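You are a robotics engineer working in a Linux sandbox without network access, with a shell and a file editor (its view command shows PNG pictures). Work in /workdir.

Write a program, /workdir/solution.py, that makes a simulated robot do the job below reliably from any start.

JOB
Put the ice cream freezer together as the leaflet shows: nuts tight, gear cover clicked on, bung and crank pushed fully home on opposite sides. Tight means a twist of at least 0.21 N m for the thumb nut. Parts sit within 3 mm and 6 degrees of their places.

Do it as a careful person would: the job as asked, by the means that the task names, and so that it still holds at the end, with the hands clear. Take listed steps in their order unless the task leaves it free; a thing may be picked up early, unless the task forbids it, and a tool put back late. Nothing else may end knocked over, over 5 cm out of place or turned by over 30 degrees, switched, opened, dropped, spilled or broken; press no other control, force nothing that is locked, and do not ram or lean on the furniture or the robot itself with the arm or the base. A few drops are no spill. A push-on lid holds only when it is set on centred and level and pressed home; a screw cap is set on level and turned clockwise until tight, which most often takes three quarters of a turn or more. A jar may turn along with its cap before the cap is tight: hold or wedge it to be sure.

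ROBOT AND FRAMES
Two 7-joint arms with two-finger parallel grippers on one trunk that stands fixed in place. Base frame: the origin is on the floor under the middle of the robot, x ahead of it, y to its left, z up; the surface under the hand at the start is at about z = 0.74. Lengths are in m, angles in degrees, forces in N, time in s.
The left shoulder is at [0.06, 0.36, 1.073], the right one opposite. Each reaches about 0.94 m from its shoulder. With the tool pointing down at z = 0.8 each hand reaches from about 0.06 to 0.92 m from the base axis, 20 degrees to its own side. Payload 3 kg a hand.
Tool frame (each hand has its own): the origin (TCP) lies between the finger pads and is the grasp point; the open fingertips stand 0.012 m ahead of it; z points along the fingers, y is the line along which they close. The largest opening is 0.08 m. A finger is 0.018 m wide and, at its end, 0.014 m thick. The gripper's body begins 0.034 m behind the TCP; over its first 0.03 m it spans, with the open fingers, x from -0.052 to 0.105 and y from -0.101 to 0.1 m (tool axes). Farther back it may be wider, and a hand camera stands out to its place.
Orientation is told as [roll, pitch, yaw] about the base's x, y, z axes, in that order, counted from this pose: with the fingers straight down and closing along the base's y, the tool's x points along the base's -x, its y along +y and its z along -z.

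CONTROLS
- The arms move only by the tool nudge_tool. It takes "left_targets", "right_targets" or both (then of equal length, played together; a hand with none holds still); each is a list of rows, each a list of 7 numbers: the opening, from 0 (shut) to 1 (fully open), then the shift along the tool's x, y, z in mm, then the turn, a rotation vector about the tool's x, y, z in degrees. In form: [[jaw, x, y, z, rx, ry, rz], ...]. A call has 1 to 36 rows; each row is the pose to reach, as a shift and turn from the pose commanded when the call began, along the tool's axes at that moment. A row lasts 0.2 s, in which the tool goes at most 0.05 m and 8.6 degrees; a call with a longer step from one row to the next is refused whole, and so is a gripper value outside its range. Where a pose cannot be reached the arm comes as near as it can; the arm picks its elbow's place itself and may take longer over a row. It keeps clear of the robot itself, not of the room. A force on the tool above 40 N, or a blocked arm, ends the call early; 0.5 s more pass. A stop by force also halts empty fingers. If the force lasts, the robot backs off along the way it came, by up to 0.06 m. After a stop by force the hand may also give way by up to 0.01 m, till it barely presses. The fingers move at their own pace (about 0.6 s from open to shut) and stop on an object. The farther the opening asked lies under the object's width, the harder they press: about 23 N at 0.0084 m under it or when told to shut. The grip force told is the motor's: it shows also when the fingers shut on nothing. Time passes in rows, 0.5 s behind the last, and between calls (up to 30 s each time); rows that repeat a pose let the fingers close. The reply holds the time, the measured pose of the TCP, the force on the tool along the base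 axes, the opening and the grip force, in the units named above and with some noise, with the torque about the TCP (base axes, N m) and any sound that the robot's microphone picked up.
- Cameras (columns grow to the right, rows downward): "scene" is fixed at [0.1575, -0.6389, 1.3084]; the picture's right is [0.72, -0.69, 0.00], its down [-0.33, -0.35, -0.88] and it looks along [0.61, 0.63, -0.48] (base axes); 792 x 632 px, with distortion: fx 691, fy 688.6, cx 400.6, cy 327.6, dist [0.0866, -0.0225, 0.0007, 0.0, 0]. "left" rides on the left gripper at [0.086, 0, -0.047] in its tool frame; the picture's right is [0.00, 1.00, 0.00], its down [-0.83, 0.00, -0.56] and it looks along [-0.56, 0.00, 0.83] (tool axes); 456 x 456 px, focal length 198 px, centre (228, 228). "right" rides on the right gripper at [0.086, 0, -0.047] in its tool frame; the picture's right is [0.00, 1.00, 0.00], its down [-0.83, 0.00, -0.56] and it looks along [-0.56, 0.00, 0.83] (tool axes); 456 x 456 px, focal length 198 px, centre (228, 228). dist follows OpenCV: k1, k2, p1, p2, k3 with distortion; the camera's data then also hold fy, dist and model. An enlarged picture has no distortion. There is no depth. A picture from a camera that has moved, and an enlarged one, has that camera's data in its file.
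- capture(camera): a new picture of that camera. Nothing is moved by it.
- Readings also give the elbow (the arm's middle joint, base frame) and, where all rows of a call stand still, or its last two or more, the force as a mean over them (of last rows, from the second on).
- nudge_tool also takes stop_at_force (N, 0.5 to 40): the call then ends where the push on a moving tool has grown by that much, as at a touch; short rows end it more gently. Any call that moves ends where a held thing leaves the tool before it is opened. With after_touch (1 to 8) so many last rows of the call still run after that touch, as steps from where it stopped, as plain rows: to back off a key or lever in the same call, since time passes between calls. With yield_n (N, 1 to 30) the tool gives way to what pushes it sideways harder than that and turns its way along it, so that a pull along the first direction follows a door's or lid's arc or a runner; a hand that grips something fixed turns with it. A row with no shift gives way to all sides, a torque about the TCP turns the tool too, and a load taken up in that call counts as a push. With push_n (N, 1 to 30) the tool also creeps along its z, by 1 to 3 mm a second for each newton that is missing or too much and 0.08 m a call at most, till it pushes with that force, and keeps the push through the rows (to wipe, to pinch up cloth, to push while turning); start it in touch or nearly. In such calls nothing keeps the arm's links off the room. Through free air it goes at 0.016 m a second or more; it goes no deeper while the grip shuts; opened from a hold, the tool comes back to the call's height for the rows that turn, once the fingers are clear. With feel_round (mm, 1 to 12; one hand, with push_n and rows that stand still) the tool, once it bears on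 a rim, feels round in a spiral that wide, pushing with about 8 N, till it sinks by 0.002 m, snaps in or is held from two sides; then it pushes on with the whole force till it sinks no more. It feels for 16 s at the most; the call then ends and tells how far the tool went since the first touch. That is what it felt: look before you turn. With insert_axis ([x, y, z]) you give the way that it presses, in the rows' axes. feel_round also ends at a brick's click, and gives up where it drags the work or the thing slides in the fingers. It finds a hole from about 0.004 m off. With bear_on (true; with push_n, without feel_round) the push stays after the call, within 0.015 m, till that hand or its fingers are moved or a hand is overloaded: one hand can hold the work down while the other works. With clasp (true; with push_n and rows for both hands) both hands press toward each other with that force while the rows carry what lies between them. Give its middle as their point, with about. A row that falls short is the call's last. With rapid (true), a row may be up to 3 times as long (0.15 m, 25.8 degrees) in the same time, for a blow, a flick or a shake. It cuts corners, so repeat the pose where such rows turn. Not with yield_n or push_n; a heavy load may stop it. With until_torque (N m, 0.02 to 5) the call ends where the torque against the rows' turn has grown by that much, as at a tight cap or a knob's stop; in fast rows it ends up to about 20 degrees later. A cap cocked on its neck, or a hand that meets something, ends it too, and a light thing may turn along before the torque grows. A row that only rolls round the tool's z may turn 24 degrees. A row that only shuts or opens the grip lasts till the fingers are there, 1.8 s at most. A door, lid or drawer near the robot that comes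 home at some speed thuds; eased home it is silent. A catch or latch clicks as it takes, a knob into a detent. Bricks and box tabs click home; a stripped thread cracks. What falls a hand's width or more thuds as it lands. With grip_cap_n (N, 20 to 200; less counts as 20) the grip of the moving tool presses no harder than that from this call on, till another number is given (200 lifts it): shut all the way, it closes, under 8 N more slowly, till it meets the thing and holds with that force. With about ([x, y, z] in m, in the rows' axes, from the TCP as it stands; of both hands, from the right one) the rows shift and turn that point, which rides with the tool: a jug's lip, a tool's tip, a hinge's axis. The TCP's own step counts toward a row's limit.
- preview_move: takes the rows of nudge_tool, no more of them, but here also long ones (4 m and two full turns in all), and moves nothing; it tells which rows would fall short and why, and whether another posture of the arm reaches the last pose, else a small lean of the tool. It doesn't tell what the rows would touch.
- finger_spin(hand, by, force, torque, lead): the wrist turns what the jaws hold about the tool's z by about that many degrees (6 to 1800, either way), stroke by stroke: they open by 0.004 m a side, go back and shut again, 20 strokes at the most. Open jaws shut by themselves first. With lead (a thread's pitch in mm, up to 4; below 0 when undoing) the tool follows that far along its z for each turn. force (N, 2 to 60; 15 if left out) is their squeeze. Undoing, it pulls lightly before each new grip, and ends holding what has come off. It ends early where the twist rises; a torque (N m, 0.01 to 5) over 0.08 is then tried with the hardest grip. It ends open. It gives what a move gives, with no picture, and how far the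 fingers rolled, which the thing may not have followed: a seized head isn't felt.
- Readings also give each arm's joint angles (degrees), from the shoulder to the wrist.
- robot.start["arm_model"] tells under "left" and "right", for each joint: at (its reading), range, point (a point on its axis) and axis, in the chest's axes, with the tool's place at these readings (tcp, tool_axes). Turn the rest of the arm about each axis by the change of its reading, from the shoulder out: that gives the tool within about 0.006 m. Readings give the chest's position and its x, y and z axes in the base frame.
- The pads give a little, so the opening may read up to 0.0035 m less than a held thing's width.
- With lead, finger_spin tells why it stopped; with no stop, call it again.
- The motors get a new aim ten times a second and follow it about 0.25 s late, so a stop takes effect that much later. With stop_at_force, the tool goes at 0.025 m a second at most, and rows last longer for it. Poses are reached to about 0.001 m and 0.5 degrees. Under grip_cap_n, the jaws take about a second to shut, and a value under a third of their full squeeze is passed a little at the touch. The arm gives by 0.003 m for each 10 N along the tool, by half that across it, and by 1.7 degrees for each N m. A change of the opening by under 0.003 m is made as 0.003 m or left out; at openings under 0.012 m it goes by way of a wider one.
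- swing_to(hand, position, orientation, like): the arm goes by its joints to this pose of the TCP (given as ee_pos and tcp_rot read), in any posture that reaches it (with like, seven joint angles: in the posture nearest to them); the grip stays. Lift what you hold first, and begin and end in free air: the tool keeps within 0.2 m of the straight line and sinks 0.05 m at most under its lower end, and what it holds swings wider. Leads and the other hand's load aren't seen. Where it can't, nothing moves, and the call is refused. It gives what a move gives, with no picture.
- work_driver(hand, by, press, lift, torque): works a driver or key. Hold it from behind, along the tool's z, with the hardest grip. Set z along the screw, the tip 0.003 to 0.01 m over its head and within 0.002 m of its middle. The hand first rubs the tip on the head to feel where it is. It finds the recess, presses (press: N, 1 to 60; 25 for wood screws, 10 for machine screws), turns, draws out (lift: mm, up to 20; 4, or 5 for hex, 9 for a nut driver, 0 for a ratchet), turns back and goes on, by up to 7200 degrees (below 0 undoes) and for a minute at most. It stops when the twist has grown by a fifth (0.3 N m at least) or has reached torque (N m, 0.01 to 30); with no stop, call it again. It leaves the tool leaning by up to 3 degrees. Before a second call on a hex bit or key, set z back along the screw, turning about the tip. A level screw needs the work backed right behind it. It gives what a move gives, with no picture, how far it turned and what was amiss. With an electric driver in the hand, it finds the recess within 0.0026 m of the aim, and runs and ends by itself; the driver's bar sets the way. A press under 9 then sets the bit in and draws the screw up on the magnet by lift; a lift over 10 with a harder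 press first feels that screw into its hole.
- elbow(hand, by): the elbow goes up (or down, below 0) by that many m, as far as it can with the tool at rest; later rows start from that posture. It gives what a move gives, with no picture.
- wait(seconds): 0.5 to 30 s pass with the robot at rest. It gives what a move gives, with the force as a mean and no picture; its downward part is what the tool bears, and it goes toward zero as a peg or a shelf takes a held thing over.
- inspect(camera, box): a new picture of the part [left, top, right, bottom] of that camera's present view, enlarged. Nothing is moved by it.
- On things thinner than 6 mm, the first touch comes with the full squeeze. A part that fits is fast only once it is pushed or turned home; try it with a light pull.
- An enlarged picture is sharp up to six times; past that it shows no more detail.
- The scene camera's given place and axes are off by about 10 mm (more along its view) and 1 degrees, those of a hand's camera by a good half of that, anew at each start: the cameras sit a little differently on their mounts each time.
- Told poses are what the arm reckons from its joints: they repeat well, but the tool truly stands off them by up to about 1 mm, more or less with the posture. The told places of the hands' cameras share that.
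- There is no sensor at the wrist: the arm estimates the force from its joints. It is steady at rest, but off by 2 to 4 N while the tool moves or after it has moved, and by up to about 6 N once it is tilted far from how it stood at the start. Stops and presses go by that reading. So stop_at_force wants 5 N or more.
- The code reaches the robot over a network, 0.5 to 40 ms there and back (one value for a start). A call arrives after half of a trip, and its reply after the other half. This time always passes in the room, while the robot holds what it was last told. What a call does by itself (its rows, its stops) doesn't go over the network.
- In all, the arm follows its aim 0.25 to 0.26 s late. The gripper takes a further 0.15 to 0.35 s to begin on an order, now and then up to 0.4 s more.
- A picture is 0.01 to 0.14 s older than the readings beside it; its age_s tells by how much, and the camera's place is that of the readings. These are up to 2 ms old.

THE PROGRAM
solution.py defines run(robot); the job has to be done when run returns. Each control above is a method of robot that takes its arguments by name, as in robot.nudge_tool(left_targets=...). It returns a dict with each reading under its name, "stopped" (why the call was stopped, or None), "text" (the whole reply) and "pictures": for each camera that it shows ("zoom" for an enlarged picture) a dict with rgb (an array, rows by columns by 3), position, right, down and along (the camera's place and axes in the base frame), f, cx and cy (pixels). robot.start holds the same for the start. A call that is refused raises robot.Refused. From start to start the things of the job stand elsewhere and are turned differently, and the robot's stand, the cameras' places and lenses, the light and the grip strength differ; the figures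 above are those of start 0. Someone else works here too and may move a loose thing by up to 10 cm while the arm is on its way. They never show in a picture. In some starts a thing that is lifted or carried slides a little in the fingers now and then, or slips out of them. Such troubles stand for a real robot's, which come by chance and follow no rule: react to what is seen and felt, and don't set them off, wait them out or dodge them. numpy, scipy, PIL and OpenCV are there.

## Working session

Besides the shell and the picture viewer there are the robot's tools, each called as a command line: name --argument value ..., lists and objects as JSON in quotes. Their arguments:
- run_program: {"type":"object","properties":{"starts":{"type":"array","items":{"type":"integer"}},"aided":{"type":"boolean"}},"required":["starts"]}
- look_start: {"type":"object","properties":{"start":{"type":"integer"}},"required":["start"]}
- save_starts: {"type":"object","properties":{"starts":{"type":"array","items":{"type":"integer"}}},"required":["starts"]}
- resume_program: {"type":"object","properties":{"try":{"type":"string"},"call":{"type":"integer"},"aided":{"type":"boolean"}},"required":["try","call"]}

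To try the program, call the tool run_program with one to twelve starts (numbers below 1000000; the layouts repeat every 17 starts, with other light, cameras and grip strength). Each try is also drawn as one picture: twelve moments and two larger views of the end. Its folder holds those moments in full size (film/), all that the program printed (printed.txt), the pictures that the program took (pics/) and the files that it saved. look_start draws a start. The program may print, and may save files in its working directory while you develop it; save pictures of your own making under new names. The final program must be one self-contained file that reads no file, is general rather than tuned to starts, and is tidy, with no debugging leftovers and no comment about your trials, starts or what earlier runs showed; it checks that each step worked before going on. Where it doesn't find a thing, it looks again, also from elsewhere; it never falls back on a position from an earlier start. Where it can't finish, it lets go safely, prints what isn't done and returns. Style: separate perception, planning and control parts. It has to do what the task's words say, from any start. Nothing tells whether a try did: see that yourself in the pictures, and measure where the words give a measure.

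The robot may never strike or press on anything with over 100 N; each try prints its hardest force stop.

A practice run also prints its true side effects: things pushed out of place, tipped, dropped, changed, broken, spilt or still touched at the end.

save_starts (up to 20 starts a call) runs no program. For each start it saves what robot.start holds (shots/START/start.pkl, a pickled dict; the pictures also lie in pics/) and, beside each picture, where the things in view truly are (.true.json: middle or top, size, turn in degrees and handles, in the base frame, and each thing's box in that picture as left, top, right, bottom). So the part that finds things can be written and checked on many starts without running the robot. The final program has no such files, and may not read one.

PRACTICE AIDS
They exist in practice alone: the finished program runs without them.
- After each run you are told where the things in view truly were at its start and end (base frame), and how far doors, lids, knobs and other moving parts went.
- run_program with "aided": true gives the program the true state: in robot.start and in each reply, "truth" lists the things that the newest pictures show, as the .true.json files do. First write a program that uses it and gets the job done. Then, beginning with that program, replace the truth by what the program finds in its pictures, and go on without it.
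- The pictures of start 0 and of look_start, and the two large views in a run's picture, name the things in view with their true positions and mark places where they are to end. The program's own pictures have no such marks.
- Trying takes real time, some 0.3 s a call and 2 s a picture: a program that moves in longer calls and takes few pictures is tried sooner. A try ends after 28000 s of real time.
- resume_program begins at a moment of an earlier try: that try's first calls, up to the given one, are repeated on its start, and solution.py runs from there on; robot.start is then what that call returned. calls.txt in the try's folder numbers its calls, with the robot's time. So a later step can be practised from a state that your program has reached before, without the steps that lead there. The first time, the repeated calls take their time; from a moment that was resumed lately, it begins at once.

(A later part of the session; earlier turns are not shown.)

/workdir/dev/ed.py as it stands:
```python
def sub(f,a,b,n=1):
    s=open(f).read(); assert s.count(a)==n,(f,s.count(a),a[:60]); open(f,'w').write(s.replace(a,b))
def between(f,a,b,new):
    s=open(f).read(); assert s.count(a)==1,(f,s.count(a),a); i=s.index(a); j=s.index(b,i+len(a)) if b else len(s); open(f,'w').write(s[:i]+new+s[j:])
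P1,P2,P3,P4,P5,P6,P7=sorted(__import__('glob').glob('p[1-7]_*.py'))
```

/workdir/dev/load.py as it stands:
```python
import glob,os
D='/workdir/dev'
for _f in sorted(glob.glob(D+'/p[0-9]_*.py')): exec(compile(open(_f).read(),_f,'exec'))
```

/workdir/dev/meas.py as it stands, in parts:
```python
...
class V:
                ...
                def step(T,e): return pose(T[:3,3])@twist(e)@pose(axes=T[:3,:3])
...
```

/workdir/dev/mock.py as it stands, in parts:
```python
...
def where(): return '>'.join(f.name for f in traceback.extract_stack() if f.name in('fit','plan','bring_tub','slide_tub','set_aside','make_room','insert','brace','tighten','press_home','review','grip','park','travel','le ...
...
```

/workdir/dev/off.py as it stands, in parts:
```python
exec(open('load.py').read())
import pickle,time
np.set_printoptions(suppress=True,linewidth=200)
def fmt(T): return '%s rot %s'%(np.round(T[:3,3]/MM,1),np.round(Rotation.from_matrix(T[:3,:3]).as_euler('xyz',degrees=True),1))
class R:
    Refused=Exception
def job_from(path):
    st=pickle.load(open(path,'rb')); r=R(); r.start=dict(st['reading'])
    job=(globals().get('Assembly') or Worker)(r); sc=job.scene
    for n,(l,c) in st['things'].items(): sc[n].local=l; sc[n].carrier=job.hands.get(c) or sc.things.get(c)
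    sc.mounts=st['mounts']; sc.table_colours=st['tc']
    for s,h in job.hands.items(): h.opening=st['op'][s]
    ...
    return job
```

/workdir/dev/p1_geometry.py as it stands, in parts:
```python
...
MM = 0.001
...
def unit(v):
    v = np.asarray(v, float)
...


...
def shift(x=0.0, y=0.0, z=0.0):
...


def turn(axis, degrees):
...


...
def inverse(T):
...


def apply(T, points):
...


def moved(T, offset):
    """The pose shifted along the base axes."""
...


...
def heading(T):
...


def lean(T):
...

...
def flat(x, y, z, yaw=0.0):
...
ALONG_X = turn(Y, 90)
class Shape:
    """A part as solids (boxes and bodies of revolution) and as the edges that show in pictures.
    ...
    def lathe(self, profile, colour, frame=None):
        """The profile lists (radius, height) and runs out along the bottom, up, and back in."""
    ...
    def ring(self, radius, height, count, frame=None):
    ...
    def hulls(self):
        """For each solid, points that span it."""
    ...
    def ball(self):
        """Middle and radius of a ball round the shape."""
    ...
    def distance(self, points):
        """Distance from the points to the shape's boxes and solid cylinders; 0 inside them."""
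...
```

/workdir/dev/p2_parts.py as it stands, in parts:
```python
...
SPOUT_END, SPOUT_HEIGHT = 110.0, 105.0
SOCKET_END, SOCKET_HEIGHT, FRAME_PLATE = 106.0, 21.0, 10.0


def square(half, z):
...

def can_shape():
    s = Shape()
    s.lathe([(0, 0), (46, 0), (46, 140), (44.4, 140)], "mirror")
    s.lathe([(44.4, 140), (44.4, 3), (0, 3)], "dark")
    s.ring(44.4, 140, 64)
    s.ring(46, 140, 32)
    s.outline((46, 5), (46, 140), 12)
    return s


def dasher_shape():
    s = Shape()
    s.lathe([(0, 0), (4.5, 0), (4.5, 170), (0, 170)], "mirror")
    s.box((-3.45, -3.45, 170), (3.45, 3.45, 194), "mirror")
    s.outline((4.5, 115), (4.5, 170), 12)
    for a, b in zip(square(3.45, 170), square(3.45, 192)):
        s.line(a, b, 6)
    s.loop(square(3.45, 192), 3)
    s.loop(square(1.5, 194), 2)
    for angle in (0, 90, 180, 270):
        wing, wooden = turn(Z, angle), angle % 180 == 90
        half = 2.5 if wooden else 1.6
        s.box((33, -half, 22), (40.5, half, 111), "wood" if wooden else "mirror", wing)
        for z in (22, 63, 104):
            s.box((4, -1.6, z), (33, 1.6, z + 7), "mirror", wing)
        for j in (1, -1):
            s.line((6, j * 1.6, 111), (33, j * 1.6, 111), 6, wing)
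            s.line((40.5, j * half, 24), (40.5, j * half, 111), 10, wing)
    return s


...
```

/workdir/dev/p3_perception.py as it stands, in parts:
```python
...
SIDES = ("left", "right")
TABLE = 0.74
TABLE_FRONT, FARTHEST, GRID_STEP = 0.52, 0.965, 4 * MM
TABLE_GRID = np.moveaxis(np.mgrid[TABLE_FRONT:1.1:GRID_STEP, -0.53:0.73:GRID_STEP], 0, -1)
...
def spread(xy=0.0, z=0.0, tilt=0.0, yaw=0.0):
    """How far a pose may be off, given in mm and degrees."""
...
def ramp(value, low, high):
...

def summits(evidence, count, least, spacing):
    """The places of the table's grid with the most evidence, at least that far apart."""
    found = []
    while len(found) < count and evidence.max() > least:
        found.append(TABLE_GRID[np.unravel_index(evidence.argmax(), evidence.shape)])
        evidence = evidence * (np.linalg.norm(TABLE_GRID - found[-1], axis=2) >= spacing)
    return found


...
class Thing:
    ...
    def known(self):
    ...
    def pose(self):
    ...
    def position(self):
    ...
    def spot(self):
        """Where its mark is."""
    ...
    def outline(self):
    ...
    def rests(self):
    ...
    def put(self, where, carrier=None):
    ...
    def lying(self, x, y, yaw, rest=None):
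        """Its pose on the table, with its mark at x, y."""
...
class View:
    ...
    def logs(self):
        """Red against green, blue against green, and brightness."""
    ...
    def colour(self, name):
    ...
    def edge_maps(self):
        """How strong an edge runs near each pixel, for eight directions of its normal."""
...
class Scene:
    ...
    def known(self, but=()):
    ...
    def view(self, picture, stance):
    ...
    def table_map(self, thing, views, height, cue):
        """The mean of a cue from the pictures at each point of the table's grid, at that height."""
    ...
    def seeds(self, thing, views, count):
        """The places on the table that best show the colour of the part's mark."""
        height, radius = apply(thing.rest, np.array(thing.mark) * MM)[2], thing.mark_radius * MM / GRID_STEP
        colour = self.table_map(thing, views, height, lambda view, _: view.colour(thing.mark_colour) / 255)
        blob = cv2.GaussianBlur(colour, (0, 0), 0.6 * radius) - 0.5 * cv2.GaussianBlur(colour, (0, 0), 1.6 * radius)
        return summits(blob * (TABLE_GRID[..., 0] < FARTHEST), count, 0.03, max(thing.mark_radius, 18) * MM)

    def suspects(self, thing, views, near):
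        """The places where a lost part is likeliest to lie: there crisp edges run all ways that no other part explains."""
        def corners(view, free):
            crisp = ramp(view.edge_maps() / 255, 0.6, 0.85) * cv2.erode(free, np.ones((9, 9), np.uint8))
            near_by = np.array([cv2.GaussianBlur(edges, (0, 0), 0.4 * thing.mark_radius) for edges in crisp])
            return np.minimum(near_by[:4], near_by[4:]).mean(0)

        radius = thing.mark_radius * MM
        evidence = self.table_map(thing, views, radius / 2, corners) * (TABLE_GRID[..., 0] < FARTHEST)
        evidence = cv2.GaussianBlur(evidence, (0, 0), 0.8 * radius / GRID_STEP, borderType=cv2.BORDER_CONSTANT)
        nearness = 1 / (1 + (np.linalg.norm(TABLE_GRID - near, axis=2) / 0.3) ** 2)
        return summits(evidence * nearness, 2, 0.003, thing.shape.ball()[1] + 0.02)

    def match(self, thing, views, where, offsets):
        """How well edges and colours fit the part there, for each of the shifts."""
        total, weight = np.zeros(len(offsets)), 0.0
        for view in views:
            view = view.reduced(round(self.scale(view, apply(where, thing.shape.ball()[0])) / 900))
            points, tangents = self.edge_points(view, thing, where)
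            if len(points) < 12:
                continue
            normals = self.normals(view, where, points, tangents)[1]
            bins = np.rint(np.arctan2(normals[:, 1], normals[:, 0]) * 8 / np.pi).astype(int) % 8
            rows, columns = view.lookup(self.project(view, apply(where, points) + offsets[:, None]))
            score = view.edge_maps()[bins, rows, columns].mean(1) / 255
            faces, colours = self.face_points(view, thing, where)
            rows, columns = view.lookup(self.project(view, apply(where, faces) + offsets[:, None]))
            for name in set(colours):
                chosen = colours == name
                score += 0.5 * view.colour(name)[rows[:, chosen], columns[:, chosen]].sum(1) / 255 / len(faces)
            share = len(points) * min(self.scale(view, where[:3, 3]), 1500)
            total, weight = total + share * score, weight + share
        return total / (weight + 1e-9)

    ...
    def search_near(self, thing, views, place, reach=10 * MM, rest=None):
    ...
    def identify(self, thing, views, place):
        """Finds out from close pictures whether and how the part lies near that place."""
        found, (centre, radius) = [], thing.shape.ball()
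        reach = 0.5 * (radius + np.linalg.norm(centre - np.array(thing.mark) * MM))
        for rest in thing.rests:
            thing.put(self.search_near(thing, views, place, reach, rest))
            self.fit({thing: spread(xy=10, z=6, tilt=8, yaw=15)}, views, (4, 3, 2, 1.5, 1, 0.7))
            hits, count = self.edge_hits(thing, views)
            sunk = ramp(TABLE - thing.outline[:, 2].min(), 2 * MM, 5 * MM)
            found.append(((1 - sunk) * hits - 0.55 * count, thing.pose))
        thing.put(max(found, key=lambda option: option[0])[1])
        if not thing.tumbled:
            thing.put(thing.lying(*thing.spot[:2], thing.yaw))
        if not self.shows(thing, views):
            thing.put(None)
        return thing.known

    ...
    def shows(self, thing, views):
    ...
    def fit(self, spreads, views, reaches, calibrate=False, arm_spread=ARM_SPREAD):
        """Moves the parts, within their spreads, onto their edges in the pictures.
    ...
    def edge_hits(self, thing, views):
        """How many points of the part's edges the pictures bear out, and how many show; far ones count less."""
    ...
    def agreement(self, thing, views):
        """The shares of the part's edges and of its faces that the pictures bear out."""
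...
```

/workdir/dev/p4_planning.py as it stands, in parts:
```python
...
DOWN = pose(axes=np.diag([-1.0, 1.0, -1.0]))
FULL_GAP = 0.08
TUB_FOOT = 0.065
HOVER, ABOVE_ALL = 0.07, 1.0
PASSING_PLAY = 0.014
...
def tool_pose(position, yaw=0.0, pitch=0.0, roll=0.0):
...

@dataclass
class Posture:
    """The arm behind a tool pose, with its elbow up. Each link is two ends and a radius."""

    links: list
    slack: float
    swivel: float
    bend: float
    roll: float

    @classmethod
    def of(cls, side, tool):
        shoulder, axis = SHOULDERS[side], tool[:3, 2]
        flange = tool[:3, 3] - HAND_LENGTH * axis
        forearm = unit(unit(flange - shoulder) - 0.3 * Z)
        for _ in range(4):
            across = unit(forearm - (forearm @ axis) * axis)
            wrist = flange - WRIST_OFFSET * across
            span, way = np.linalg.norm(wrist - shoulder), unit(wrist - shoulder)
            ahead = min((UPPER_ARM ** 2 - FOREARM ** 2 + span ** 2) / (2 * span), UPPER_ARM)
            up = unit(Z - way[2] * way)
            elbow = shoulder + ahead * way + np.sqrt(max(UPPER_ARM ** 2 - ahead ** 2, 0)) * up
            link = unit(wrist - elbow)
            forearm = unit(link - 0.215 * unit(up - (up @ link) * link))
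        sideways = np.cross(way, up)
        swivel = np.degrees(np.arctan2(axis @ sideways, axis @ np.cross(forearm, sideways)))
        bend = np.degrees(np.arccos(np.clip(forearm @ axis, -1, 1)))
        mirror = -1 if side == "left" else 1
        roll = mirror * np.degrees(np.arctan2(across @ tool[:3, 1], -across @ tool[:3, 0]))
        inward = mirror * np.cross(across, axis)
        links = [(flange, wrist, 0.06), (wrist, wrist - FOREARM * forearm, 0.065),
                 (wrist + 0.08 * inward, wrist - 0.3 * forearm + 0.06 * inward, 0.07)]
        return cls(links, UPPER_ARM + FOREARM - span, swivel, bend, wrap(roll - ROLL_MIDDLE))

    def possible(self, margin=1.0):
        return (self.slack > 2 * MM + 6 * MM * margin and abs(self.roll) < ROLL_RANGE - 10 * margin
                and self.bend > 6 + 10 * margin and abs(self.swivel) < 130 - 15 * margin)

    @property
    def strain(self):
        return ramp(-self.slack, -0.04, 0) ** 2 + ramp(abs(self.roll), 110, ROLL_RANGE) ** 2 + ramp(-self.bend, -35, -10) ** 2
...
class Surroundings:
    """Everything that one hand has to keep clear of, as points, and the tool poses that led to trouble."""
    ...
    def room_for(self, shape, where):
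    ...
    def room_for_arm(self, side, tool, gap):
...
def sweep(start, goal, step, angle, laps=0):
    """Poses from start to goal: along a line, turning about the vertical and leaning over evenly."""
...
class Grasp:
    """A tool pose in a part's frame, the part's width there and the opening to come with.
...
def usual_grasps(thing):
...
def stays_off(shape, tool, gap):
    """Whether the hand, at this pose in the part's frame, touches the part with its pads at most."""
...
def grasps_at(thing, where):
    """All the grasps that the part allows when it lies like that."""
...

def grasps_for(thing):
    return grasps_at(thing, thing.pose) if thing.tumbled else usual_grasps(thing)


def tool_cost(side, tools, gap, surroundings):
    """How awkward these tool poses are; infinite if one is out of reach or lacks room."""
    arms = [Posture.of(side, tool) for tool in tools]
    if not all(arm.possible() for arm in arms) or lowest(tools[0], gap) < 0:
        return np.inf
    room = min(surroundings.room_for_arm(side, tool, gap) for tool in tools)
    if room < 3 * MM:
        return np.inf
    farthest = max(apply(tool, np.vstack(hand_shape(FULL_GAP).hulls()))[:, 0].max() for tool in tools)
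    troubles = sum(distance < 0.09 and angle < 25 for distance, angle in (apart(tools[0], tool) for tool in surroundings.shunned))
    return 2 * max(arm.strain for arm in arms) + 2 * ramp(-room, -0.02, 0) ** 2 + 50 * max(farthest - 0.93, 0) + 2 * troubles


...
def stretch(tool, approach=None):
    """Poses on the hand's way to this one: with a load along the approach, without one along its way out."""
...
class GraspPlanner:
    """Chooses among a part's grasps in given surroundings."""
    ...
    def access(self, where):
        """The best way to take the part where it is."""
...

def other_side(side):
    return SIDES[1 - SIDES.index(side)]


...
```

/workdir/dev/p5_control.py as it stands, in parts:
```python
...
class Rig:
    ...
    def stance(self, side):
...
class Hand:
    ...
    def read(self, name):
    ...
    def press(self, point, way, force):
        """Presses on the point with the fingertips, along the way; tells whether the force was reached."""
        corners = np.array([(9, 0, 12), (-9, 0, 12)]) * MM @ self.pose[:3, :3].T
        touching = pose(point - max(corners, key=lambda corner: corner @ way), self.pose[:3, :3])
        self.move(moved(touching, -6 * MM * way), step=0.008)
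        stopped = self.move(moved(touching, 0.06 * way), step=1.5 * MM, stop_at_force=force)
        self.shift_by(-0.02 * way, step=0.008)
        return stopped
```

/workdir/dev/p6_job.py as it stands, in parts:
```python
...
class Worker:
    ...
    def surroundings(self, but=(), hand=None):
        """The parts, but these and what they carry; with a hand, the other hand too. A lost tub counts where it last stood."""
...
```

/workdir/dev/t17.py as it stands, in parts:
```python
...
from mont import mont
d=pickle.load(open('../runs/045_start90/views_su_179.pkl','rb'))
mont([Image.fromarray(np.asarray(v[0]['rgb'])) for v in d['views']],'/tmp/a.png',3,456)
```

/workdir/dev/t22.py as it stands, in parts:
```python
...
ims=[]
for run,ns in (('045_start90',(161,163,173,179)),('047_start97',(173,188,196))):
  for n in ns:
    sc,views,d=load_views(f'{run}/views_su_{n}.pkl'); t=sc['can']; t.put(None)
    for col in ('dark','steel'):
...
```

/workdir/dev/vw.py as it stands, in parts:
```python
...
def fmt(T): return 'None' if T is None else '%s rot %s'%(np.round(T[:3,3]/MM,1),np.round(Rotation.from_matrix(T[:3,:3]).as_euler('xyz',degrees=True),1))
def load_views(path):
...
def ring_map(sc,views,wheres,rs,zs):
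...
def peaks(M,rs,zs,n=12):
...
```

View /tmp/a.png

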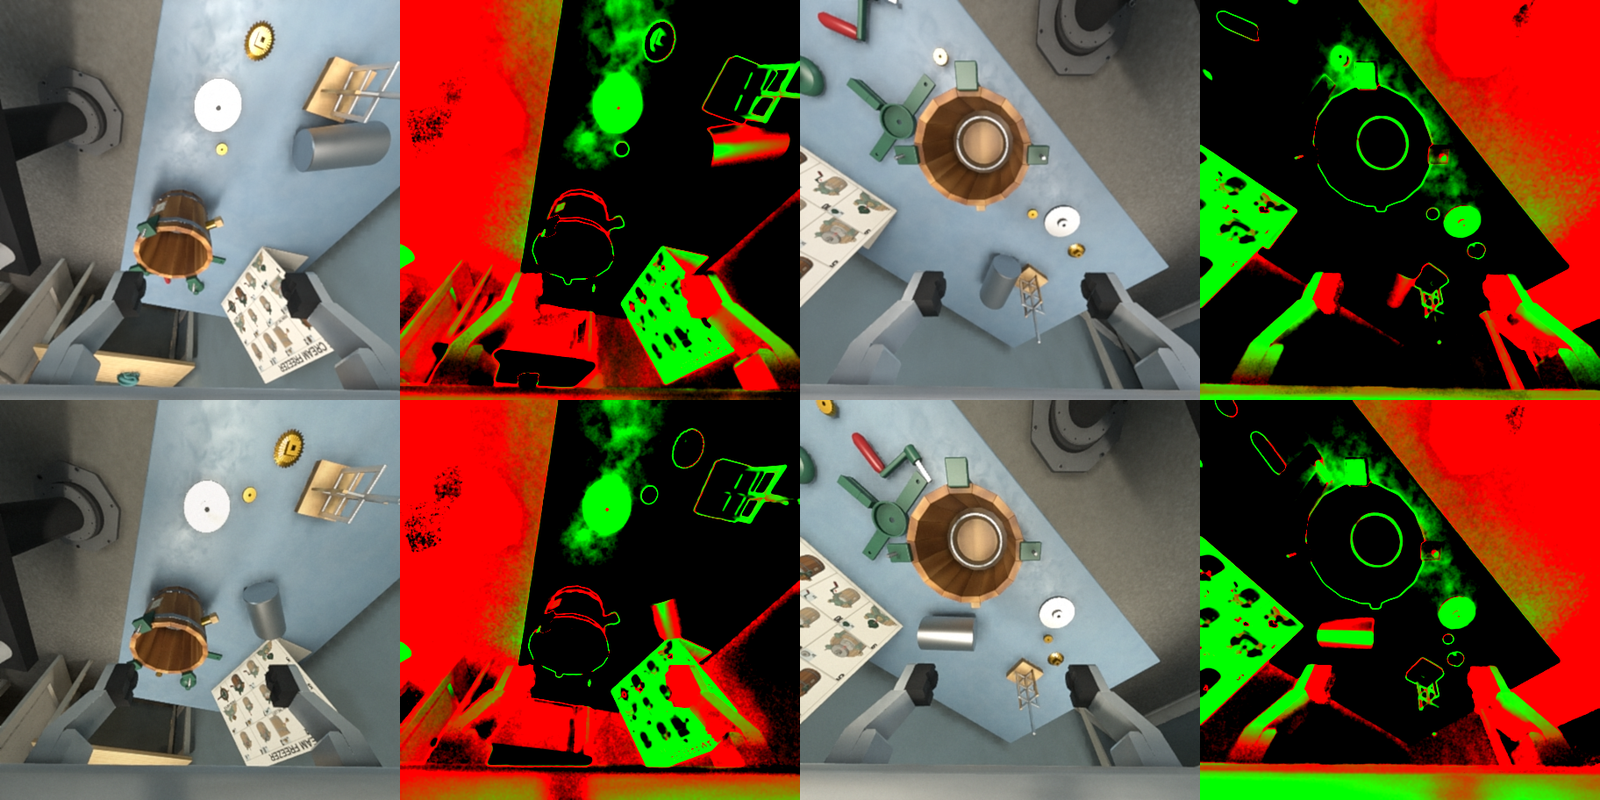

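```bash
cd /workdir/dev; export OMP_NUM_THREADS=1; cat > t23.py <<'E'
exec(open('vw.py').read())
sc,views,d=load_views('047_start97/views_id_179.pkl'); t=sc['can']
W=pose((.8534,.2163,.786))@turn(Z,-47.2)@turn(Y,90)
_,v2,_=load_views('047_start97/views_id_204.pkl'); _,v3,_=load_views('047_start97/views_id_223.pkl')
t.put(W); sc.fit({t:spread(xy=5,z=1,tilt=.5,yaw=3)},views+v2+v3,(3,2,1,.7)); print(fmt(t.pose),sc.agreement(t,views+v2+v3))
rs=np.arange(40,48,.2); zs=np.arange(-3,6,.2)
M=ring_map(sc,views,[t.pose]*2,rs,zs); print(peaks(M,rs,zs,6))
E
python3 t23.py
```

```text
[853.1 216.3 786.2] rot [ -0.   90.  -47.3] (np.float64(0.9680170575692963), np.float64(0.7058823529411765))
[(44.0, -0.2, 2.49), (46.2, 1.8, 2.45), (47.8, 0.0, 1.5), (42.0, 2.2, 1.36), (40.6, -3.0, 0.83), (42.2, 5.8, 0.63)]
```

```bash
cd /workdir/dev; export OMP_NUM_THREADS=1; python3 - <<'E'
from ed import *
sub(P2,'''    s.ring(46, 140, 32)
''','''    s.ring(46, 140, 32)
    s.ring(44, 0, 32)
''')
E
cat > t24.py <<'E'
exec(open('vw.py').read())
for run,ns in (('045_start90',(161,163)),('047_start97',(173,188))):
  for n in ns:
    sc,views,d=load_views(f'{run}/views_su_{n}.pkl'); t=sc['can']; t.put(None); t0=time.time()
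    l=replace(t,mark=(0,0,70)); res=[]
    ticks=np.arange(-.06,.061,.005); offs=np.array([(x,y,0) for x in ticks for y in ticks])
    for px in (.6,.72,.84,.96):
      for py in d['near'][1]+np.array([-.24,-.12,0,.12,.24]):
        S=np.array([sc.match(l,views,l.lying(px,py,yaw,t.rests[1]),offs) for yaw in range(0,360,10)])
        i,k=np.unravel_index(S.argmax(),S.shape); res.append((round(S.max(),2),np.round((np.array([px,py])+offs[k,:2])/MM).tolist(),i*10))
    print(run,n,len(views),sorted(res)[::-1][:5],round(time.time()-t0))
E
python3 t24.py
```

```text
045_start90 161 2 [(np.float64(0.77), [700.0, 12.0], np.int64(40)), (np.float64(0.69), [660.0, 52.0], np.int64(160)), (np.float64(0.63), [660.0, 82.0], np.int64(40)), (np.float64(0.6), [900.0, 452.0], np.int64(270)), (np.float64(0.59), [810.0, 97.0], np.int64(200))] 10
045_start90 163 3 [(np.float64(0.72), [665.0, 72.0], np.int64(100)), (np.float64(0.67), [635.0, 42.0], np.int64(70)), (np.float64(0.65), [565.0, 272.0], np.int64(180)), (np.float64(0.64), [560.0, 432.0], np.int64(180)), (np.float64(0.62), [660.0, 87.0], np.int64(40))] 15
047_start97 173 2 [(np.float64(0.78), [675.0, 66.0], np.int64(60)), (np.float64(0.76), [960.0, 156.0], np.int64(210)), (np.float64(0.72), [660.0, 61.0], np.int64(160)), (np.float64(0.65), [860.0, 81.0], np.int64(50)), (np.float64(0.57), [1005.0, 71.0], np.int64(140))] 10
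047_start97 188 3 [(np.float64(0.77), [660.0, 11.0], np.int64(180)), (np.float64(0.71), [965.0, 156.0], np.int64(210)), (np.float64(0.7), [560.0, 461.0], np.int64(180)), (np.float64(0.66), [560.0, 336.0], np.int64(180)), (np.float64(0.65), [660.0, 61.0], np.int64(160))] 15
```

```bash
cd /workdir/dev; export OMP_NUM_THREADS=1; cat > t25.py <<'E'
exec(open('vw.py').read())
ims=[]
for run,ns in (('045_start90',(161,163,179)),('047_start97',(173,188,196))):
  for n in ns:
    sc,views,d=load_views(f'{run}/views_su_{n}.pkl'); t=sc['can']; t.put(None); near=d['near']
    nearness = 1 / (1 + (np.linalg.norm(TABLE_GRID - near, axis=2) / 0.3) ** 2)
    def shade(v,free):
        L=v.logs(); return ramp(v.table_colour[2]-L[...,2],.1,.3)
    for name,cue in (('dark',lambda v,f:v.colour('dark')/255),('grey',lambda v,f:v.colour('dark')/255+v.colour('steel')/255)):
        m=sc.table_map(t,views,.06,cue); r=10
        blob=cv2.GaussianBlur(m,(0,0),.6*r)-cv2.GaussianBlur(m,(0,0),1.6*r)
        ev=blob*nearness*(TABLE_GRID[...,0]<FARTHEST)
        S=summits(ev,3,.01,.1)
        print(run,n,name,[(np.round(s/MM).tolist(),round(float(ev[tuple(np.rint((s-TABLE_GRID[0,0])/GRID_STEP).astype(int))]),2)) for s in S])
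        ims.append(np.dstack([np.clip(m*255,0,255),np.clip(ev*800,0,255),m*0]).astype(np.uint8)[::-1,::-1])
rows=[np.hstack(ims[i:i+2]) for i in range(0,12,2)]
cv2.imwrite('/tmp/a.png',np.hstack([np.vstack(rows[:3]),np.vstack(rows[3:])])[...,::-1])
E
python3 t25.py
```

```text
045_start90 161 dark [([928.0, 386.0], 0.25), ([632.0, 702.0], 0.09), ([520.0, 230.0], 0.09)]
045_start90 161 grey [([920.0, 378.0], 0.33), ([644.0, 286.0], 0.12), ([520.0, 398.0], 0.11)]
045_start90 163 dark [([924.0, 386.0], 0.25), ([640.0, 722.0], 0.07), ([520.0, 242.0], 0.06)]
045_start90 163 grey [([920.0, 378.0], 0.35), ([520.0, 330.0], 0.12), ([648.0, 722.0], 0.1)]
045_start90 179 dark [([924.0, 386.0], 0.26), ([520.0, 298.0], 0.07), ([520.0, 198.0], 0.06)]
045_start90 179 grey [([920.0, 378.0], 0.34), ([520.0, 314.0], 0.13), ([520.0, 110.0], 0.09)]
047_start97 173 dark [([888.0, 142.0], 0.18), ([644.0, 698.0], 0.09), ([520.0, 266.0], 0.09)]
047_start97 173 grey [([892.0, 170.0], 0.37), ([632.0, 286.0], 0.17), ([520.0, 390.0], 0.11)]
047_start97 188 dark [([904.0, 146.0], 0.21), ([648.0, 722.0], 0.07), ([520.0, 342.0], 0.06)]
047_start97 188 grey [([896.0, 166.0], 0.37), ([520.0, 354.0], 0.12), ([964.0, 90.0], 0.1)]
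047_start97 196 dark [([872.0, 146.0], 0.21), ([636.0, 718.0], 0.06), ([520.0, 338.0], 0.06)]
047_start97 196 grey [([892.0, 170.0], 0.37), ([520.0, 354.0], 0.12), ([520.0, 102.0], 0.08)]
```

View /tmp/a.png

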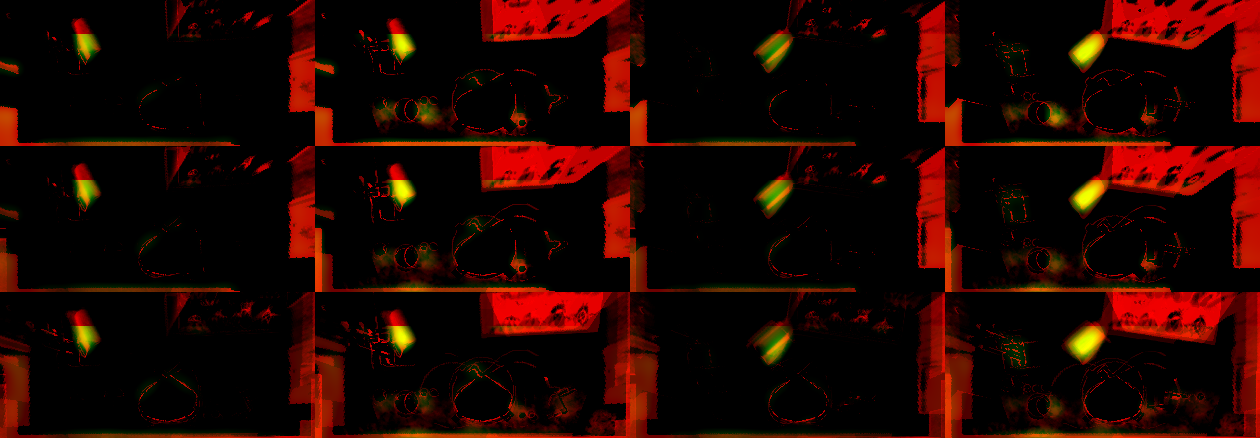

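```bash
cd /workdir/dev; export OMP_NUM_THREADS=1; mkdir -p old/v48; cp p[0-9]_*.py old/v48/; cat > t26.py <<'E'
exec(open('vw.py').read())
import glob
k=int(sys.argv[1]); files=sorted(glob.glob('../runs/*/views_id_*.pkl'))[k::2]
def ident(self,thing,views,place,share):
    found,(centre,radius)=[],thing.shape.ball()
    for rest in thing.rests:
        thing.put(None)
        thing.put(self.search_near(replace(thing,mark=centre/MM),views,place,share*radius,rest))
        self.fit({thing: spread(xy=10, z=6, tilt=8, yaw=15)}, views, (4, 3, 2, 1.5, 1, 0.7))
        hits, count = self.edge_hits(thing, views)
        sunk = ramp(TABLE - thing.outline[:, 2].min(), 2 * MM, 5 * MM)
        found.append(((1 - sunk) * hits - 0.55 * count, thing.pose))
    thing.put(max(found, key=lambda option: option[0])[1])
    if not thing.tumbled: thing.put(thing.lying(*thing.spot[:2], thing.yaw))
    return self.shows(thing,views)
for f in files:
    try: sc,views,d=load_views(f[8:])
    except Exception as e: print(f,'load',e); continue
    t=sc[d['thing']]; t.put(None); out=[]
    a=sc.identify(t,views,d['place']); pa=a and (t.spot,t.pose[:3,2],sc.agreement(t,views)[0])
    for v in views: v.stance.offset=np.zeros(3)
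    b=ident(sc,t,views,d['place'],.6); pb=b and (t.spot,t.pose[:3,2],sc.agreement(t,views)[0])
    same=(not a and not b) or (a and b and np.linalg.norm(pa[0]-pb[0])<.002 and pa[1]@pb[1]>.99)
    s=lambda p: p and (np.round(p[0]/MM).tolist(),np.round(p[1],1).tolist(),round(float(p[2]),2))
    print('same' if same else 'DIFF',f[8:],t.name,np.round(d['place']/MM),s(pa),s(pb),flush=True)
E
(python3 t26.py 0 > /tmp/t26_0.txt 2>&1 &) ; timeout 560 python3 t26.py 1 > /tmp/t26_1.txt 2>&1; cat /tmp/t26_?.txt | wc -l; grep -hv "^same" /tmp/t26_?.txt | cut -c1-220
```

```text
107
DIFF 042_start58/views_id_125.pkl can [884. 234.] ([813.0, 221.0, 880.0], [0.0, 0.0, 1.0], 0.65) False
DIFF 047_start97/views_id_204.pkl can [928.  94.] ([948.0, 113.0, 786.0], [0.7, -0.7, 0.0], 0.95) False
DIFF 047_start97/views_id_223.pkl can [936.  58.] ([938.0, 102.0, 787.0], [0.7, -0.7, 0.0], 0.52) False
DIFF 044_start77/views_id_578.pkl cover [ 844. -286.] ([837.0, -298.0, 762.0], [0.5, -0.6, -0.7], 0.72) ([837.0, -297.0, 760.0], [0.5, -0.5, -0.7], 0.91)
DIFF 047_start97/views_id_241.pkl can [932.  54.] ([939.0, 103.0, 786.0], [0.7, -0.7, 0.0], 0.55) False
DIFF 047_start97/views_id_279.pkl can [932.  86.] ([948.0, 113.0, 786.0], [0.7, -0.7, 0.0], 0.96) False
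DIFF 047_start97/views_id_298.pkl can [936.  58.] ([948.0, 113.0, 787.0], [0.7, -0.7, 0.0], 0.94) False
DIFF 047_start97/views_id_318.pkl can [936.  58.] ([948.0, 113.0, 786.0], [0.7, -0.7, 0.0], 0.95) False
```

```bash
cd /workdir/dev; export OMP_NUM_THREADS=1; python3 - <<'E'
from ed import *
between(P3,'    def suspects(self, thing, views, near):','    def match(self','''    def suspects(self, thing, views, near):
        """The places where a lost part is likeliest to lie.

        The can shows as a patch of grey. Round the others, crisp edges run all ways that no known part explains.
        """
        def corners(view, free):
            crisp = ramp(view.edge_maps() / 255, 0.6, 0.85) * cv2.erode(free, np.ones((9, 9), np.uint8))
            near_by = np.array([cv2.GaussianBlur(edges, (0, 0), 0.4 * thing.mark_radius) for edges in crisp])
            return np.minimum(near_by[:4], near_by[4:]).mean(0)

        radius, within = thing.mark_radius * MM, TABLE_GRID[..., 0] < FARTHEST
        if thing.kind == "can":
            grey = self.table_map(thing, views, 1.5 * radius, lambda view, _: view.colour("dark") / 255 + view.colour("steel") / 255)
            evidence, least = blobs(grey, radius, 1.0) * within, 0.1
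        else:
            evidence, least = self.table_map(thing, views, radius / 2, corners) * within, 0.003
            evidence = cv2.GaussianBlur(evidence, (0, 0), 0.8 * radius / GRID_STEP, borderType=cv2.BORDER_CONSTANT)
        nearness = 1 / (1 + (np.linalg.norm(TABLE_GRID - near, axis=2) / 0.3) ** 2)
        return summits(evidence * nearness, 2, least, thing.shape.ball()[1] + 0.02)

''')
sub(P3,'''        height, radius = apply(thing.rest, np.array(thing.mark) * MM)[2], thing.mark_radius * MM / GRID_STEP
        colour = self.table_map(thing, views, height, lambda view, _: view.colour(thing.mark_colour) / 255)
        blob = cv2.GaussianBlur(colour, (0, 0), 0.6 * radius) - 0.5 * cv2.GaussianBlur(colour, (0, 0), 1.6 * radius)
        return summits(blob * (TABLE_GRID[..., 0] < FARTHEST), count, 0.03, max(thing.mark_radius, 18) * MM)
''','''        height = apply(thing.rest, np.array(thing.mark) * MM)[2]
        colour = self.table_map(thing, views, height, lambda view, _: view.colour(thing.mark_colour) / 255)
        evidence = blobs(colour, thing.mark_radius * MM, 0.5) * (TABLE_GRID[..., 0] < FARTHEST)
        return summits(evidence, count, 0.03, max(thing.mark_radius, 18) * MM)
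''')
sub(P3,'''def summits(evidence''','''def blobs(cue, radius, contrast):
    """How much each place of the table's grid shows the cue, less that share of what its surroundings show."""
    inner, outer = (cv2.GaussianBlur(cue, (0, 0), size * radius / GRID_STEP) for size in (0.6, 1.6))
    return inner - contrast * outer


def summits(evidence''')
sub(P3,'''        reach = 0.5 * (radius + np.linalg.norm(centre - np.array(thing.mark) * MM))
        for rest in thing.rests:
            thing.put(self.search_near(thing, views, place, reach, rest))
''','''        for rest in thing.rests:
            thing.put(None)
            thing.put(self.search_near(replace(thing, mark=centre / MM), views, place, 0.6 * radius, rest))
''')
E
cat > t27.py <<'E'
exec(open('vw.py').read())
W=pose((.8531,.2163,.7862))@turn(Z,-47.3)@turn(Y,90)
for n in (179,186,204,216,223,241,257,279,291,298):
    sc,views,d=load_views(f'047_start97/views_id_{n}.pkl'); t=sc['can']; t.put(None)
    r=sc.identify(t,views,np.array([.892,.17])); 
    res=(np.round(apply(t.pose,[0,0,.07])/MM).tolist(),np.round(t.pose[:3,2],2),np.round(sc.agreement(t,views),2)) if r else None
    o=[]
    for w in (W,W@shift(z=.14)@turn(X,180)):
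        t.put(w); o.append((round(float(sc.match(t,views,w,np.zeros((1,3)))[0]),2),np.round(sc.agreement(t,views),2).tolist()))
    print(n,res,'true/flipped',o)
E
python3 t27.py
```

```text
179 None true/flipped [(0.6, [0.93, 0.0]), (0.55, [0.79, 0.0])]
186 None true/flipped [(0.56, [0.88, 0.0]), (0.0, [0.63, 0.0])]
204 None true/flipped [(0.68, [0.95, 0.0]), (0.68, [0.6, 0.06])]
216 None true/flipped [(0.61, [0.89, 0.0]), (0.55, [0.74, 0.0])]
223 None true/flipped [(0.96, [0.94, 0.4]), (0.76, [0.92, 0.0])]
241 ([901.0, 165.0, 786.0], array([ 0.68, -0.73,  0.  ]), array([0.94, 0.48])) true/flipped [(0.91, [0.95, 0.38]), (0.76, [0.94, 0.0])]
257 None true/flipped [(0.61, [0.78, 0.0]), (0.54, [0.62, 0.0])]
279 None true/flipped [(0.7, [0.92, 0.0]), (0.71, [0.63, 0.0])]
291 None true/flipped [(0.62, [0.7, 0.0]), (0.55, [0.61, 0.0])]
298 ([887.0, 154.0, 786.0], array([ 0.73, -0.69, -0.03]), array([0.54, 0.3 ])) true/flipped [(1.13, [0.88, 0.71]), (0.77, [0.88, 0.0])]
```

```bash
cd /workdir/dev; export OMP_NUM_THREADS=1; python3 - <<'E'
from ed import *
sub(P2,'''SOCKET_END, SOCKET_HEIGHT, FRAME_PLATE = 106.0, 21.0, 10.0
''','''SOCKET_END, SOCKET_HEIGHT, FRAME_PLATE = 106.0, 21.0, 10.0
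CAN_RADIUS, CAN_TOP = 46.0, 140.0
''')
between(P2,'def can_shape():','def dasher_shape','''def can_shape():
    s = Shape()
    s.lathe([(0, 0), (CAN_RADIUS, 0), (CAN_RADIUS, CAN_TOP), (44.4, CAN_TOP)], "mirror")
    s.lathe([(44.4, CAN_TOP), (44.4, 3), (0, 3)], "dark")
    for radius, z, count in ((44.4, CAN_TOP, 64), (CAN_RADIUS, CAN_TOP, 32), (44, 0, 32)):
        s.ring(radius, z, count)
    s.outline((CAN_RADIUS, 5), (CAN_RADIUS, CAN_TOP), 12)
    return s


''')
sub(P4,'''TUB_FOOT = 0.065
''','''TUB_FOOT, FREE_DEPTH = 0.065, 0.93
''')
sub(P4,"50 * max(farthest - 0.93, 0)","50 * max(farthest - FREE_DEPTH, 0)")
sub(P4,'''def grasps_for(thing):''','''def straddles(can):
    """Grasps across a can on its side. It is wider than the jaws open, so the fingertips reach only part of the way down."""
    found, yaw, width = [], heading(can.pose @ inverse(ALONG_X)), 76 * MM
    depth = np.sqrt((CAN_RADIUS * MM) ** 2 - (width / 2) ** 2)
    for along, roll, pitch, flip in itertools.product((35, 70, 105), range(-20, 21, 10), range(-40, 41, 20), (0, 180)):
        leaning = tool_pose((0, 0, 0), 0, pitch) @ turn(Z, flip)
        tool = moved(leaning, (depth - apply(leaning, FINGERTIPS)[:, 2].min()) * Z)
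        tool = inverse(can.pose) @ flat(*apply(can.pose, along * MM * Z), yaw) @ turn(X, roll) @ tool
        if stays_off(can.shape, tool, width):
            found.append(Grasp(tool, width, FULL_GAP, abs(roll) / 15 + abs(pitch) / 30 + abs(along - 65) / 60, True))
    return found


def grasps_for(thing):''')
sub(P4,'''FULL_GAP = 0.08
''','''FULL_GAP, FINGERTIPS = 0.08, np.array([(9, 0, 12), (-9, 0, 12)]) * MM
''')
sub(P5,"corners = np.array([(9, 0, 12), (-9, 0, 12)]) * MM @ self.pose[:3, :3].T","corners = FINGERTIPS @ self.pose[:3, :3].T")
sub(P4,'''def other_side(side):''','''@dataclass
class Lead:
    """A hand and a grasp that lead a part along some poses while the table bears its weight."""

    side: str
    grasp: Grasp
    way: list
    cost: float


def rolls_over(side, tools):
    """Whether the wrist would have to pass the end of its range."""
    return np.ptp([Posture.of(side, tool).roll for tool in tools]) > 200


class Righting:
    """Plans how a can on its side is tipped up by its rim, and where to drag it first if no hand can do that where it lies."""

    def __init__(self, can, surroundings):
        self.can, self.surroundings = can, surroundings
        self.by_rim, self.astride, self.standing = (
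            GraspPlanner(grasps, surroundings) for grasps in (grasps_at(can, can.pose), straddles(can), usual_grasps(can)))

    def clear(self, way):
        """Whether the can gets no nearer to anything than is safe, nor to the table's front and back."""
        shape = self.can.shape
        points = np.vstack([apply(where, shape.hulls()[0]) for where in way])
        strays = points[(points[:, 0] < TABLE_FRONT + 0.03) | (points[:, 0] > FREE_DEPTH)]
        wanted = min(self.surroundings.room_for(shape, way[0]) - MM, 8 * MM)
        return (np.max(shape.distance(apply(inverse(self.can.pose), strays)), initial=0) < 0.012
                and all(self.surroundings.room_for(shape, where) > wanted for where in way))

    def lead(self, planner, way):
        best, least = None, np.inf
        for side, grasp in itertools.product(SIDES, planner.grasps):
            tools = [where @ grasp.tool for where in way]
            cost = grasp.cost + planner.cost(side, stretch(tools[0]), grasp.opening)
            if cost < least and not rolls_over(side, tools):
                cost += tool_cost(side, stretch(tools[-1]) + tools[1:-1:2], grasp.opening, self.surroundings)
                if cost < least:
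                    best, least = Lead(side, grasp, way, cost), cost
        return best

    def tip(self, where):
        """Tips the can up over the edge of its bottom; None if that cannot be done with the can lying there."""
        hinge = unit(np.cross(where[:3, 2], Z))
        edge = where[:3, 3] + CAN_RADIUS * MM * np.cross(where[:3, 2], hinge)
        way = [shift(*edge[:2], TABLE) @ turn(hinge, angle) @ moved(where, -edge) for angle in np.linspace(0, lean(where), 10)]
        return self.lead(self.by_rim, way) if self.clear(way) and self.standing.access(way[-1]) else None

    def drags(self):
        """Ways to slide and turn the can, the shortest first; it turns on its way or at the end of it."""
        middle = pose(apply(self.can.pose, self.can.shape.ball()[0]))
        ticks, angles = np.arange(-0.24, 0.25, 0.03), range(-150, 151, 30)
        for x, y, angle in sorted(itertools.product(ticks, ticks, angles), key=lambda step: np.hypot(*step[:2]) + abs(step[2]) / 2000):
            slid = moved(middle, (x, y, 0))
            for corner in (middle, slid):
                way = [middle] + sweep(middle, corner, 0.015, 10) + sweep(corner, slid @ turn(Z, angle), 0.015, 10)
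                yield [where @ inverse(middle) @ self.can.pose for where in way]

    def drag(self):
        """Drags the can to where it can be tipped up; None if there is no such way."""
        def options():
            for way in filter(self.clear, self.drags()):
                if (tipping := self.tip(way[-1])) and (dragging := self.lead(self.astride, way)):
                    yield replace(dragging, cost=dragging.cost + tipping.cost)

        return min(itertools.islice(options(), 8), key=lambda option: option.cost, default=None)


def other_side(side):''')
E
cat > t28.py <<'E'
exec(open('off.py').read())
sc0=None
cases=[('047_start97/ck_can_167',(.9005,.165,-47.3))]
exec(open('vw.py').read())
sc,views,d=load_views('045_start90/views_su_179.pkl'); t=sc['can']; t.put(None)
l=replace(t,mark=(0,0,70)); t.put(sc.search_near(l,views[:3],np.array([.92,.378]),.025,t.rests[1])); sc.fit({t:spread(xy=10,yaw=10)},views[:3],(4,3,2)); print(fmt(t.pose),apply(t.pose,[0,0,.07]),t.pose[:3,2],sc.agreement(t,views[:3]))
cases.append(('045_start90/ck_can_157',(.934,.374,heading(t.pose@inverse(ALONG_X)))))
for ck,(x,y,yaw) in cases:
    j=job_from(f'../runs/{ck}.pkl'); t=j.scene['can']; t.put(flat(x,y,TABLE+.046,yaw)@ALONG_X@shift(z=-.07)); t0=time.time()
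    r=Righting(t,j.surroundings([t])); print(ck,yaw,len(r.by_rim.grasps),len(r.astride.grasps),round(time.time()-t0,1),r.surroundings.room_for(t.shape,t.pose))
    print('tip here',r.tip(t.pose),'access',(a:=r.astride.access(t.pose)) and (a.side,a.cost))
    dr=r.drag(); print(round(time.time()-t0,1))
    if dr:
        e=dr.way[-1]; print(dr.side,round(dr.cost,1),fmt(dr.way[0]@dr.grasp.tool@DOWN),'->',apply(e,[0,0,.07]).round(3),round(heading(e@inverse(ALONG_X))),len(dr.way))
        tp=r.tip(e); print(tp.side,round(tp.cost,1),fmt(tp.way[0]@tp.grasp.tool@DOWN),fmt(tp.way[-1]@tp.grasp.tool@DOWN),fmt(tp.way[-1]))
E
timeout 560 python3 t28.py
```

```text
[871.  342.3 786. ] rot [-26.2  90.    0. ] [0.9337881  0.37320348 0.786     ] [ 0.89754462  0.44092364 -0.        ] (np.float64(0.7784190801543885), np.float64(0.0))
047_start97/ck_can_167 -47.3 8 120 0.5 0.04
tip here None access ('left', np.float64(4.8593559611321515))
30.4
045_start90/ck_can_157 26.162828045045803 8 120 0.5 0.004263476279199201
tip here None access ('left', np.float64(5.085378744650687))
13.2<sys>:0: UserWarning: Gimbal lock detected. Setting third angle to zero since it is not possible to uniquely determine all angles.
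```

```bash
cd /workdir/dev; export OMP_NUM_THREADS=1; cat > t29.py <<'E'
exec(open('off.py').read())
import warnings; warnings.simplefilter('ignore')
j=job_from('../runs/047_start97/ck_can_167.pkl'); t=j.scene['can']
for o in j.scene.known(): print(o.name,np.round(o.position[:2]/MM),end='; ')
print()
L=lambda x,y,yaw: flat(x,y,TABLE+.046,yaw)@ALONG_X@shift(z=-.07)
t.put(L(.8,.3,90)); r=Righting(t,j.surroundings([t]))
for g in r.by_rim.grasps: print(np.round(g.tool[:3,3]/MM),'lean',round(lean(t.pose@g.tool@DOWN)),'cam up',np.round((t.pose@g.tool)[2,0],2),round(g.cost,1))
e=Surroundings([]); r=Righting(t,e)
for x,y in ((.65,.3),(.72,.3),(.8,.3),(.85,.3),(.75,.1)):
    print(x,y,[(yaw,(k:=r.tip(L(x,y,yaw))) and (k.side[0],round(float(k.cost),1))) for yaw in range(0,360,30)])
E
timeout 560 python3 t29.py
```

```text
tub [669.  53.]; frame [ 775. -115.]; cover [ 823. -313.]; crank [ 643. -132.]; block [878. 457.]; dasher [878. 457.]; lid [656. 347.]; gear [766. 491.]; bung [746. 131.]; first nut [ 690. -299.]; second nut [730. 399.]; first stud [744. -20.]; second stud [595. 126.]; 
[ -3.  45. 134.] lean 45 cam up 0.71 1.2
[ -3.  45. 134.] lean 45 cam up -0.71 1.2
[  0.  45. 131.] lean 60 cam up 0.87 1.0
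[  0.  45. 131.] lean 75 cam up 0.97 1.2
[ -0. -45. 131.] lean 75 cam up 0.97 1.3
[ -0. -45. 131.] lean 60 cam up 0.87 1.0
[ -3. -45. 134.] lean 45 cam up -0.71 1.3
[ -3. -45. 134.] lean 45 cam up 0.71 1.3
0.65 0.3 [(0, None), (30, None), (60, None), (90, None), (120, None), (150, None), (180, None), (210, None), (240, ('l', 1.0)), (270, ('l', 1.0)), (300, None), (330, None)]
0.72 0.3 [(0, None), (30, None), (60, None), (90, None), (120, None), (150, None), (180, None), (210, None), (240, ('l', 1.0)), (270, ('l', 1.0)), (300, None), (330, None)]
0.8 0.3 [(0, None), (30, None), (60, None), (90, None), (120, None), (150, None), (180, None), (210, None), (240, ('l', 4.1)), (270, ('l', 1.3)), (300, None), (330, None)]
0.85 0.3 [(0, None), (30, None), (60, None), (90, None), (120, None), (150, None), (180, None), (210, None), (240, None), (270, None), (300, None), (330, None)]
0.75 0.1 [(0, None), (30, None), (60, None), (90, None), (120, None), (150, None), (180, None), (210, None), (240, ('l', 1.0)), (270, None), (300, None), (330, None)]
```

```bash
cd /workdir/dev; export OMP_NUM_THREADS=1; cat > t30.py <<'E'
exec(open('off.py').read())
import warnings; warnings.simplefilter('ignore')
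j=job_from('../runs/047_start97/ck_can_167.pkl'); t=j.scene['can']
L=lambda x,y,yaw: flat(x,y,TABLE+.046,yaw)@ALONG_X@shift(z=-.07)
t.put(L(.8,.3,90)); e=Surroundings([]); r=Righting(t,e)
for yaw in (90,120,150,180,210,270):
  where=L(.78,.3,yaw); hinge = unit(np.cross(where[:3, 2], Z)); edge = where[:3, 3] + CAN_RADIUS * MM * np.cross(where[:3, 2], hinge)
  way = [shift(*edge[:2], TABLE) @ turn(hinge, angle) @ moved(where, -edge) for angle in np.linspace(0, lean(where), 4)]
  for g in r.by_rim.grasps[:4]:
    print(yaw,round(lean(where@g.tool@DOWN)),[(round(a.slack*1000),round(a.roll),round(a.bend),round(a.swivel),round(e.room_for_arm('left',w@g.tool,.02)*1000)) for w in way for a in [Posture.of('left',w@g.tool)]])
E
timeout 560 python3 t30.py
```

```text
90 45 [(93, 93, 64, 51, 40), (130, 121, 46, 21, 40), (112, 158, 55, -18, 40), (48, 175, 83, -40, 40)]
90 45 [(93, -87, 64, 51, 2), (130, -59, 46, 21, 40), (112, -22, 55, -18, 40), (48, -5, 83, -40, 40)]
90 60 [(74, 88, 77, 60, 21), (121, 106, 53, 38, 40), (124, 144, 48, 0, 40), (72, 171, 69, -30, 40)]
90 75 [(53, 86, 90, 68, 6), (108, 97, 64, 52, 40), (128, 127, 47, 20, 40), (93, 162, 58, -17, 40)]
120 45 [(168, 91, 40, 80, 40), (159, 151, 34, 23, 40), (56, -177, 70, -12, 40), (-79, -176, 113, -28, 40)]
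120 45 [(168, -89, 40, 80, 2), (159, -29, 34, 23, 40), (56, 3, 70, -12, 40), (-79, 4, 113, -28, 40)]
120 60 [(166, 79, 53, 93, 21), (165, 123, 32, 52, 40), (94, 175, 52, 0, 40), (-36, -176, 102, -19, 40)]
120 75 [(160, 72, 68, 100, 6), (165, 100, 39, 76, 40), (124, 159, 39, 19, 40), (6, -176, 83, -10, 40)]
150 45 [(171, 76, 19, 119, 40), (166, -170, 25, 14, 40), (7, -153, 87, -5, 40), (-172, -153, 122, -13, 40)]
150 45 [(171, -104, 19, 119, 2), (166, 10, 25, 14, 40), (7, 27, 87, -5, 40), (-172, 27, 122, -13, 40)]
150 60 [(196, 64, 37, 139, 21), (156, 132, 13, 42, 40), (62, -156, 57, 0, 40), (-115, -152, 108, -9, 40)]
150 75 [(215, 57, 58, 145, 6), (143, 83, 15, 95, 40), (108, -164, 34, 10, 40), (-60, -152, 94, -5, 40)]
180 45 [(138, 31, 9, -139, 40), (149, -122, 25, -5, 40), (-22, -128, 95, 2, 40), (-209, -128, 123, 5, 40)]
180 45 [(138, -149, 9, -139, 2), (149, 58, 25, -5, 40), (-22, 52, 95, 2, 40), (-209, 52, 123, 5, 40)]
180 60 [(177, 36, 31, -163, 21), (126, -49, 12, -4, 40), (36, -127, 62, 0, 40), (-150, -128, 109, 3, 40)]
180 75 [(206, 40, 54, -166, 6), (96, 40, 8, -56, 40), (86, -124, 36, -4, 40), (-92, -128, 94, 2, 40)]
210 45 [(136, -5, 29, -91, 40), (112, -82, 35, -17, 40), (-25, -102, 92, 8, 40), (-185, -105, 118, 21, 40)]
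210 45 [(136, 175, 29, -91, 2), (112, 98, 35, -17, 40), (-25, 78, 92, 8, 40), (-185, 75, 118, 21, 40)]
210 60 [(143, 11, 42, -110, 21), (127, -53, 25, -48, 40), (23, -99, 66, 0, 40), (-134, -105, 105, 15, 40)]
210 75 [(149, 20, 58, -120, 6), (125, -18, 27, -81, 40), (63, -89, 44, -13, 40), (-85, -105, 92, 8, 40)]
270 45 [(-17, -17, 88, -42, 40), (29, -28, 65, -16, 40), (40, -55, 63, 17, 40), (10, -71, 84, 44, 40)]
270 45 [(-17, 163, 88, -42, 2), (29, 152, 65, -16, 40), (40, 125, 63, 17, 40), (10, 109, 84, 44, 40)]
270 60 [(-38, -14, 96, -54, 21), (17, -21, 74, -31, 40), (42, -44, 61, 0, 40), (23, -67, 73, 31, 40)]
270 75 [(-60, -13, 104, -65, 6), (3, -19, 86, -43, 40), (38, -33, 64, -17, 40), (34, -60, 65, 16, 40)]
```

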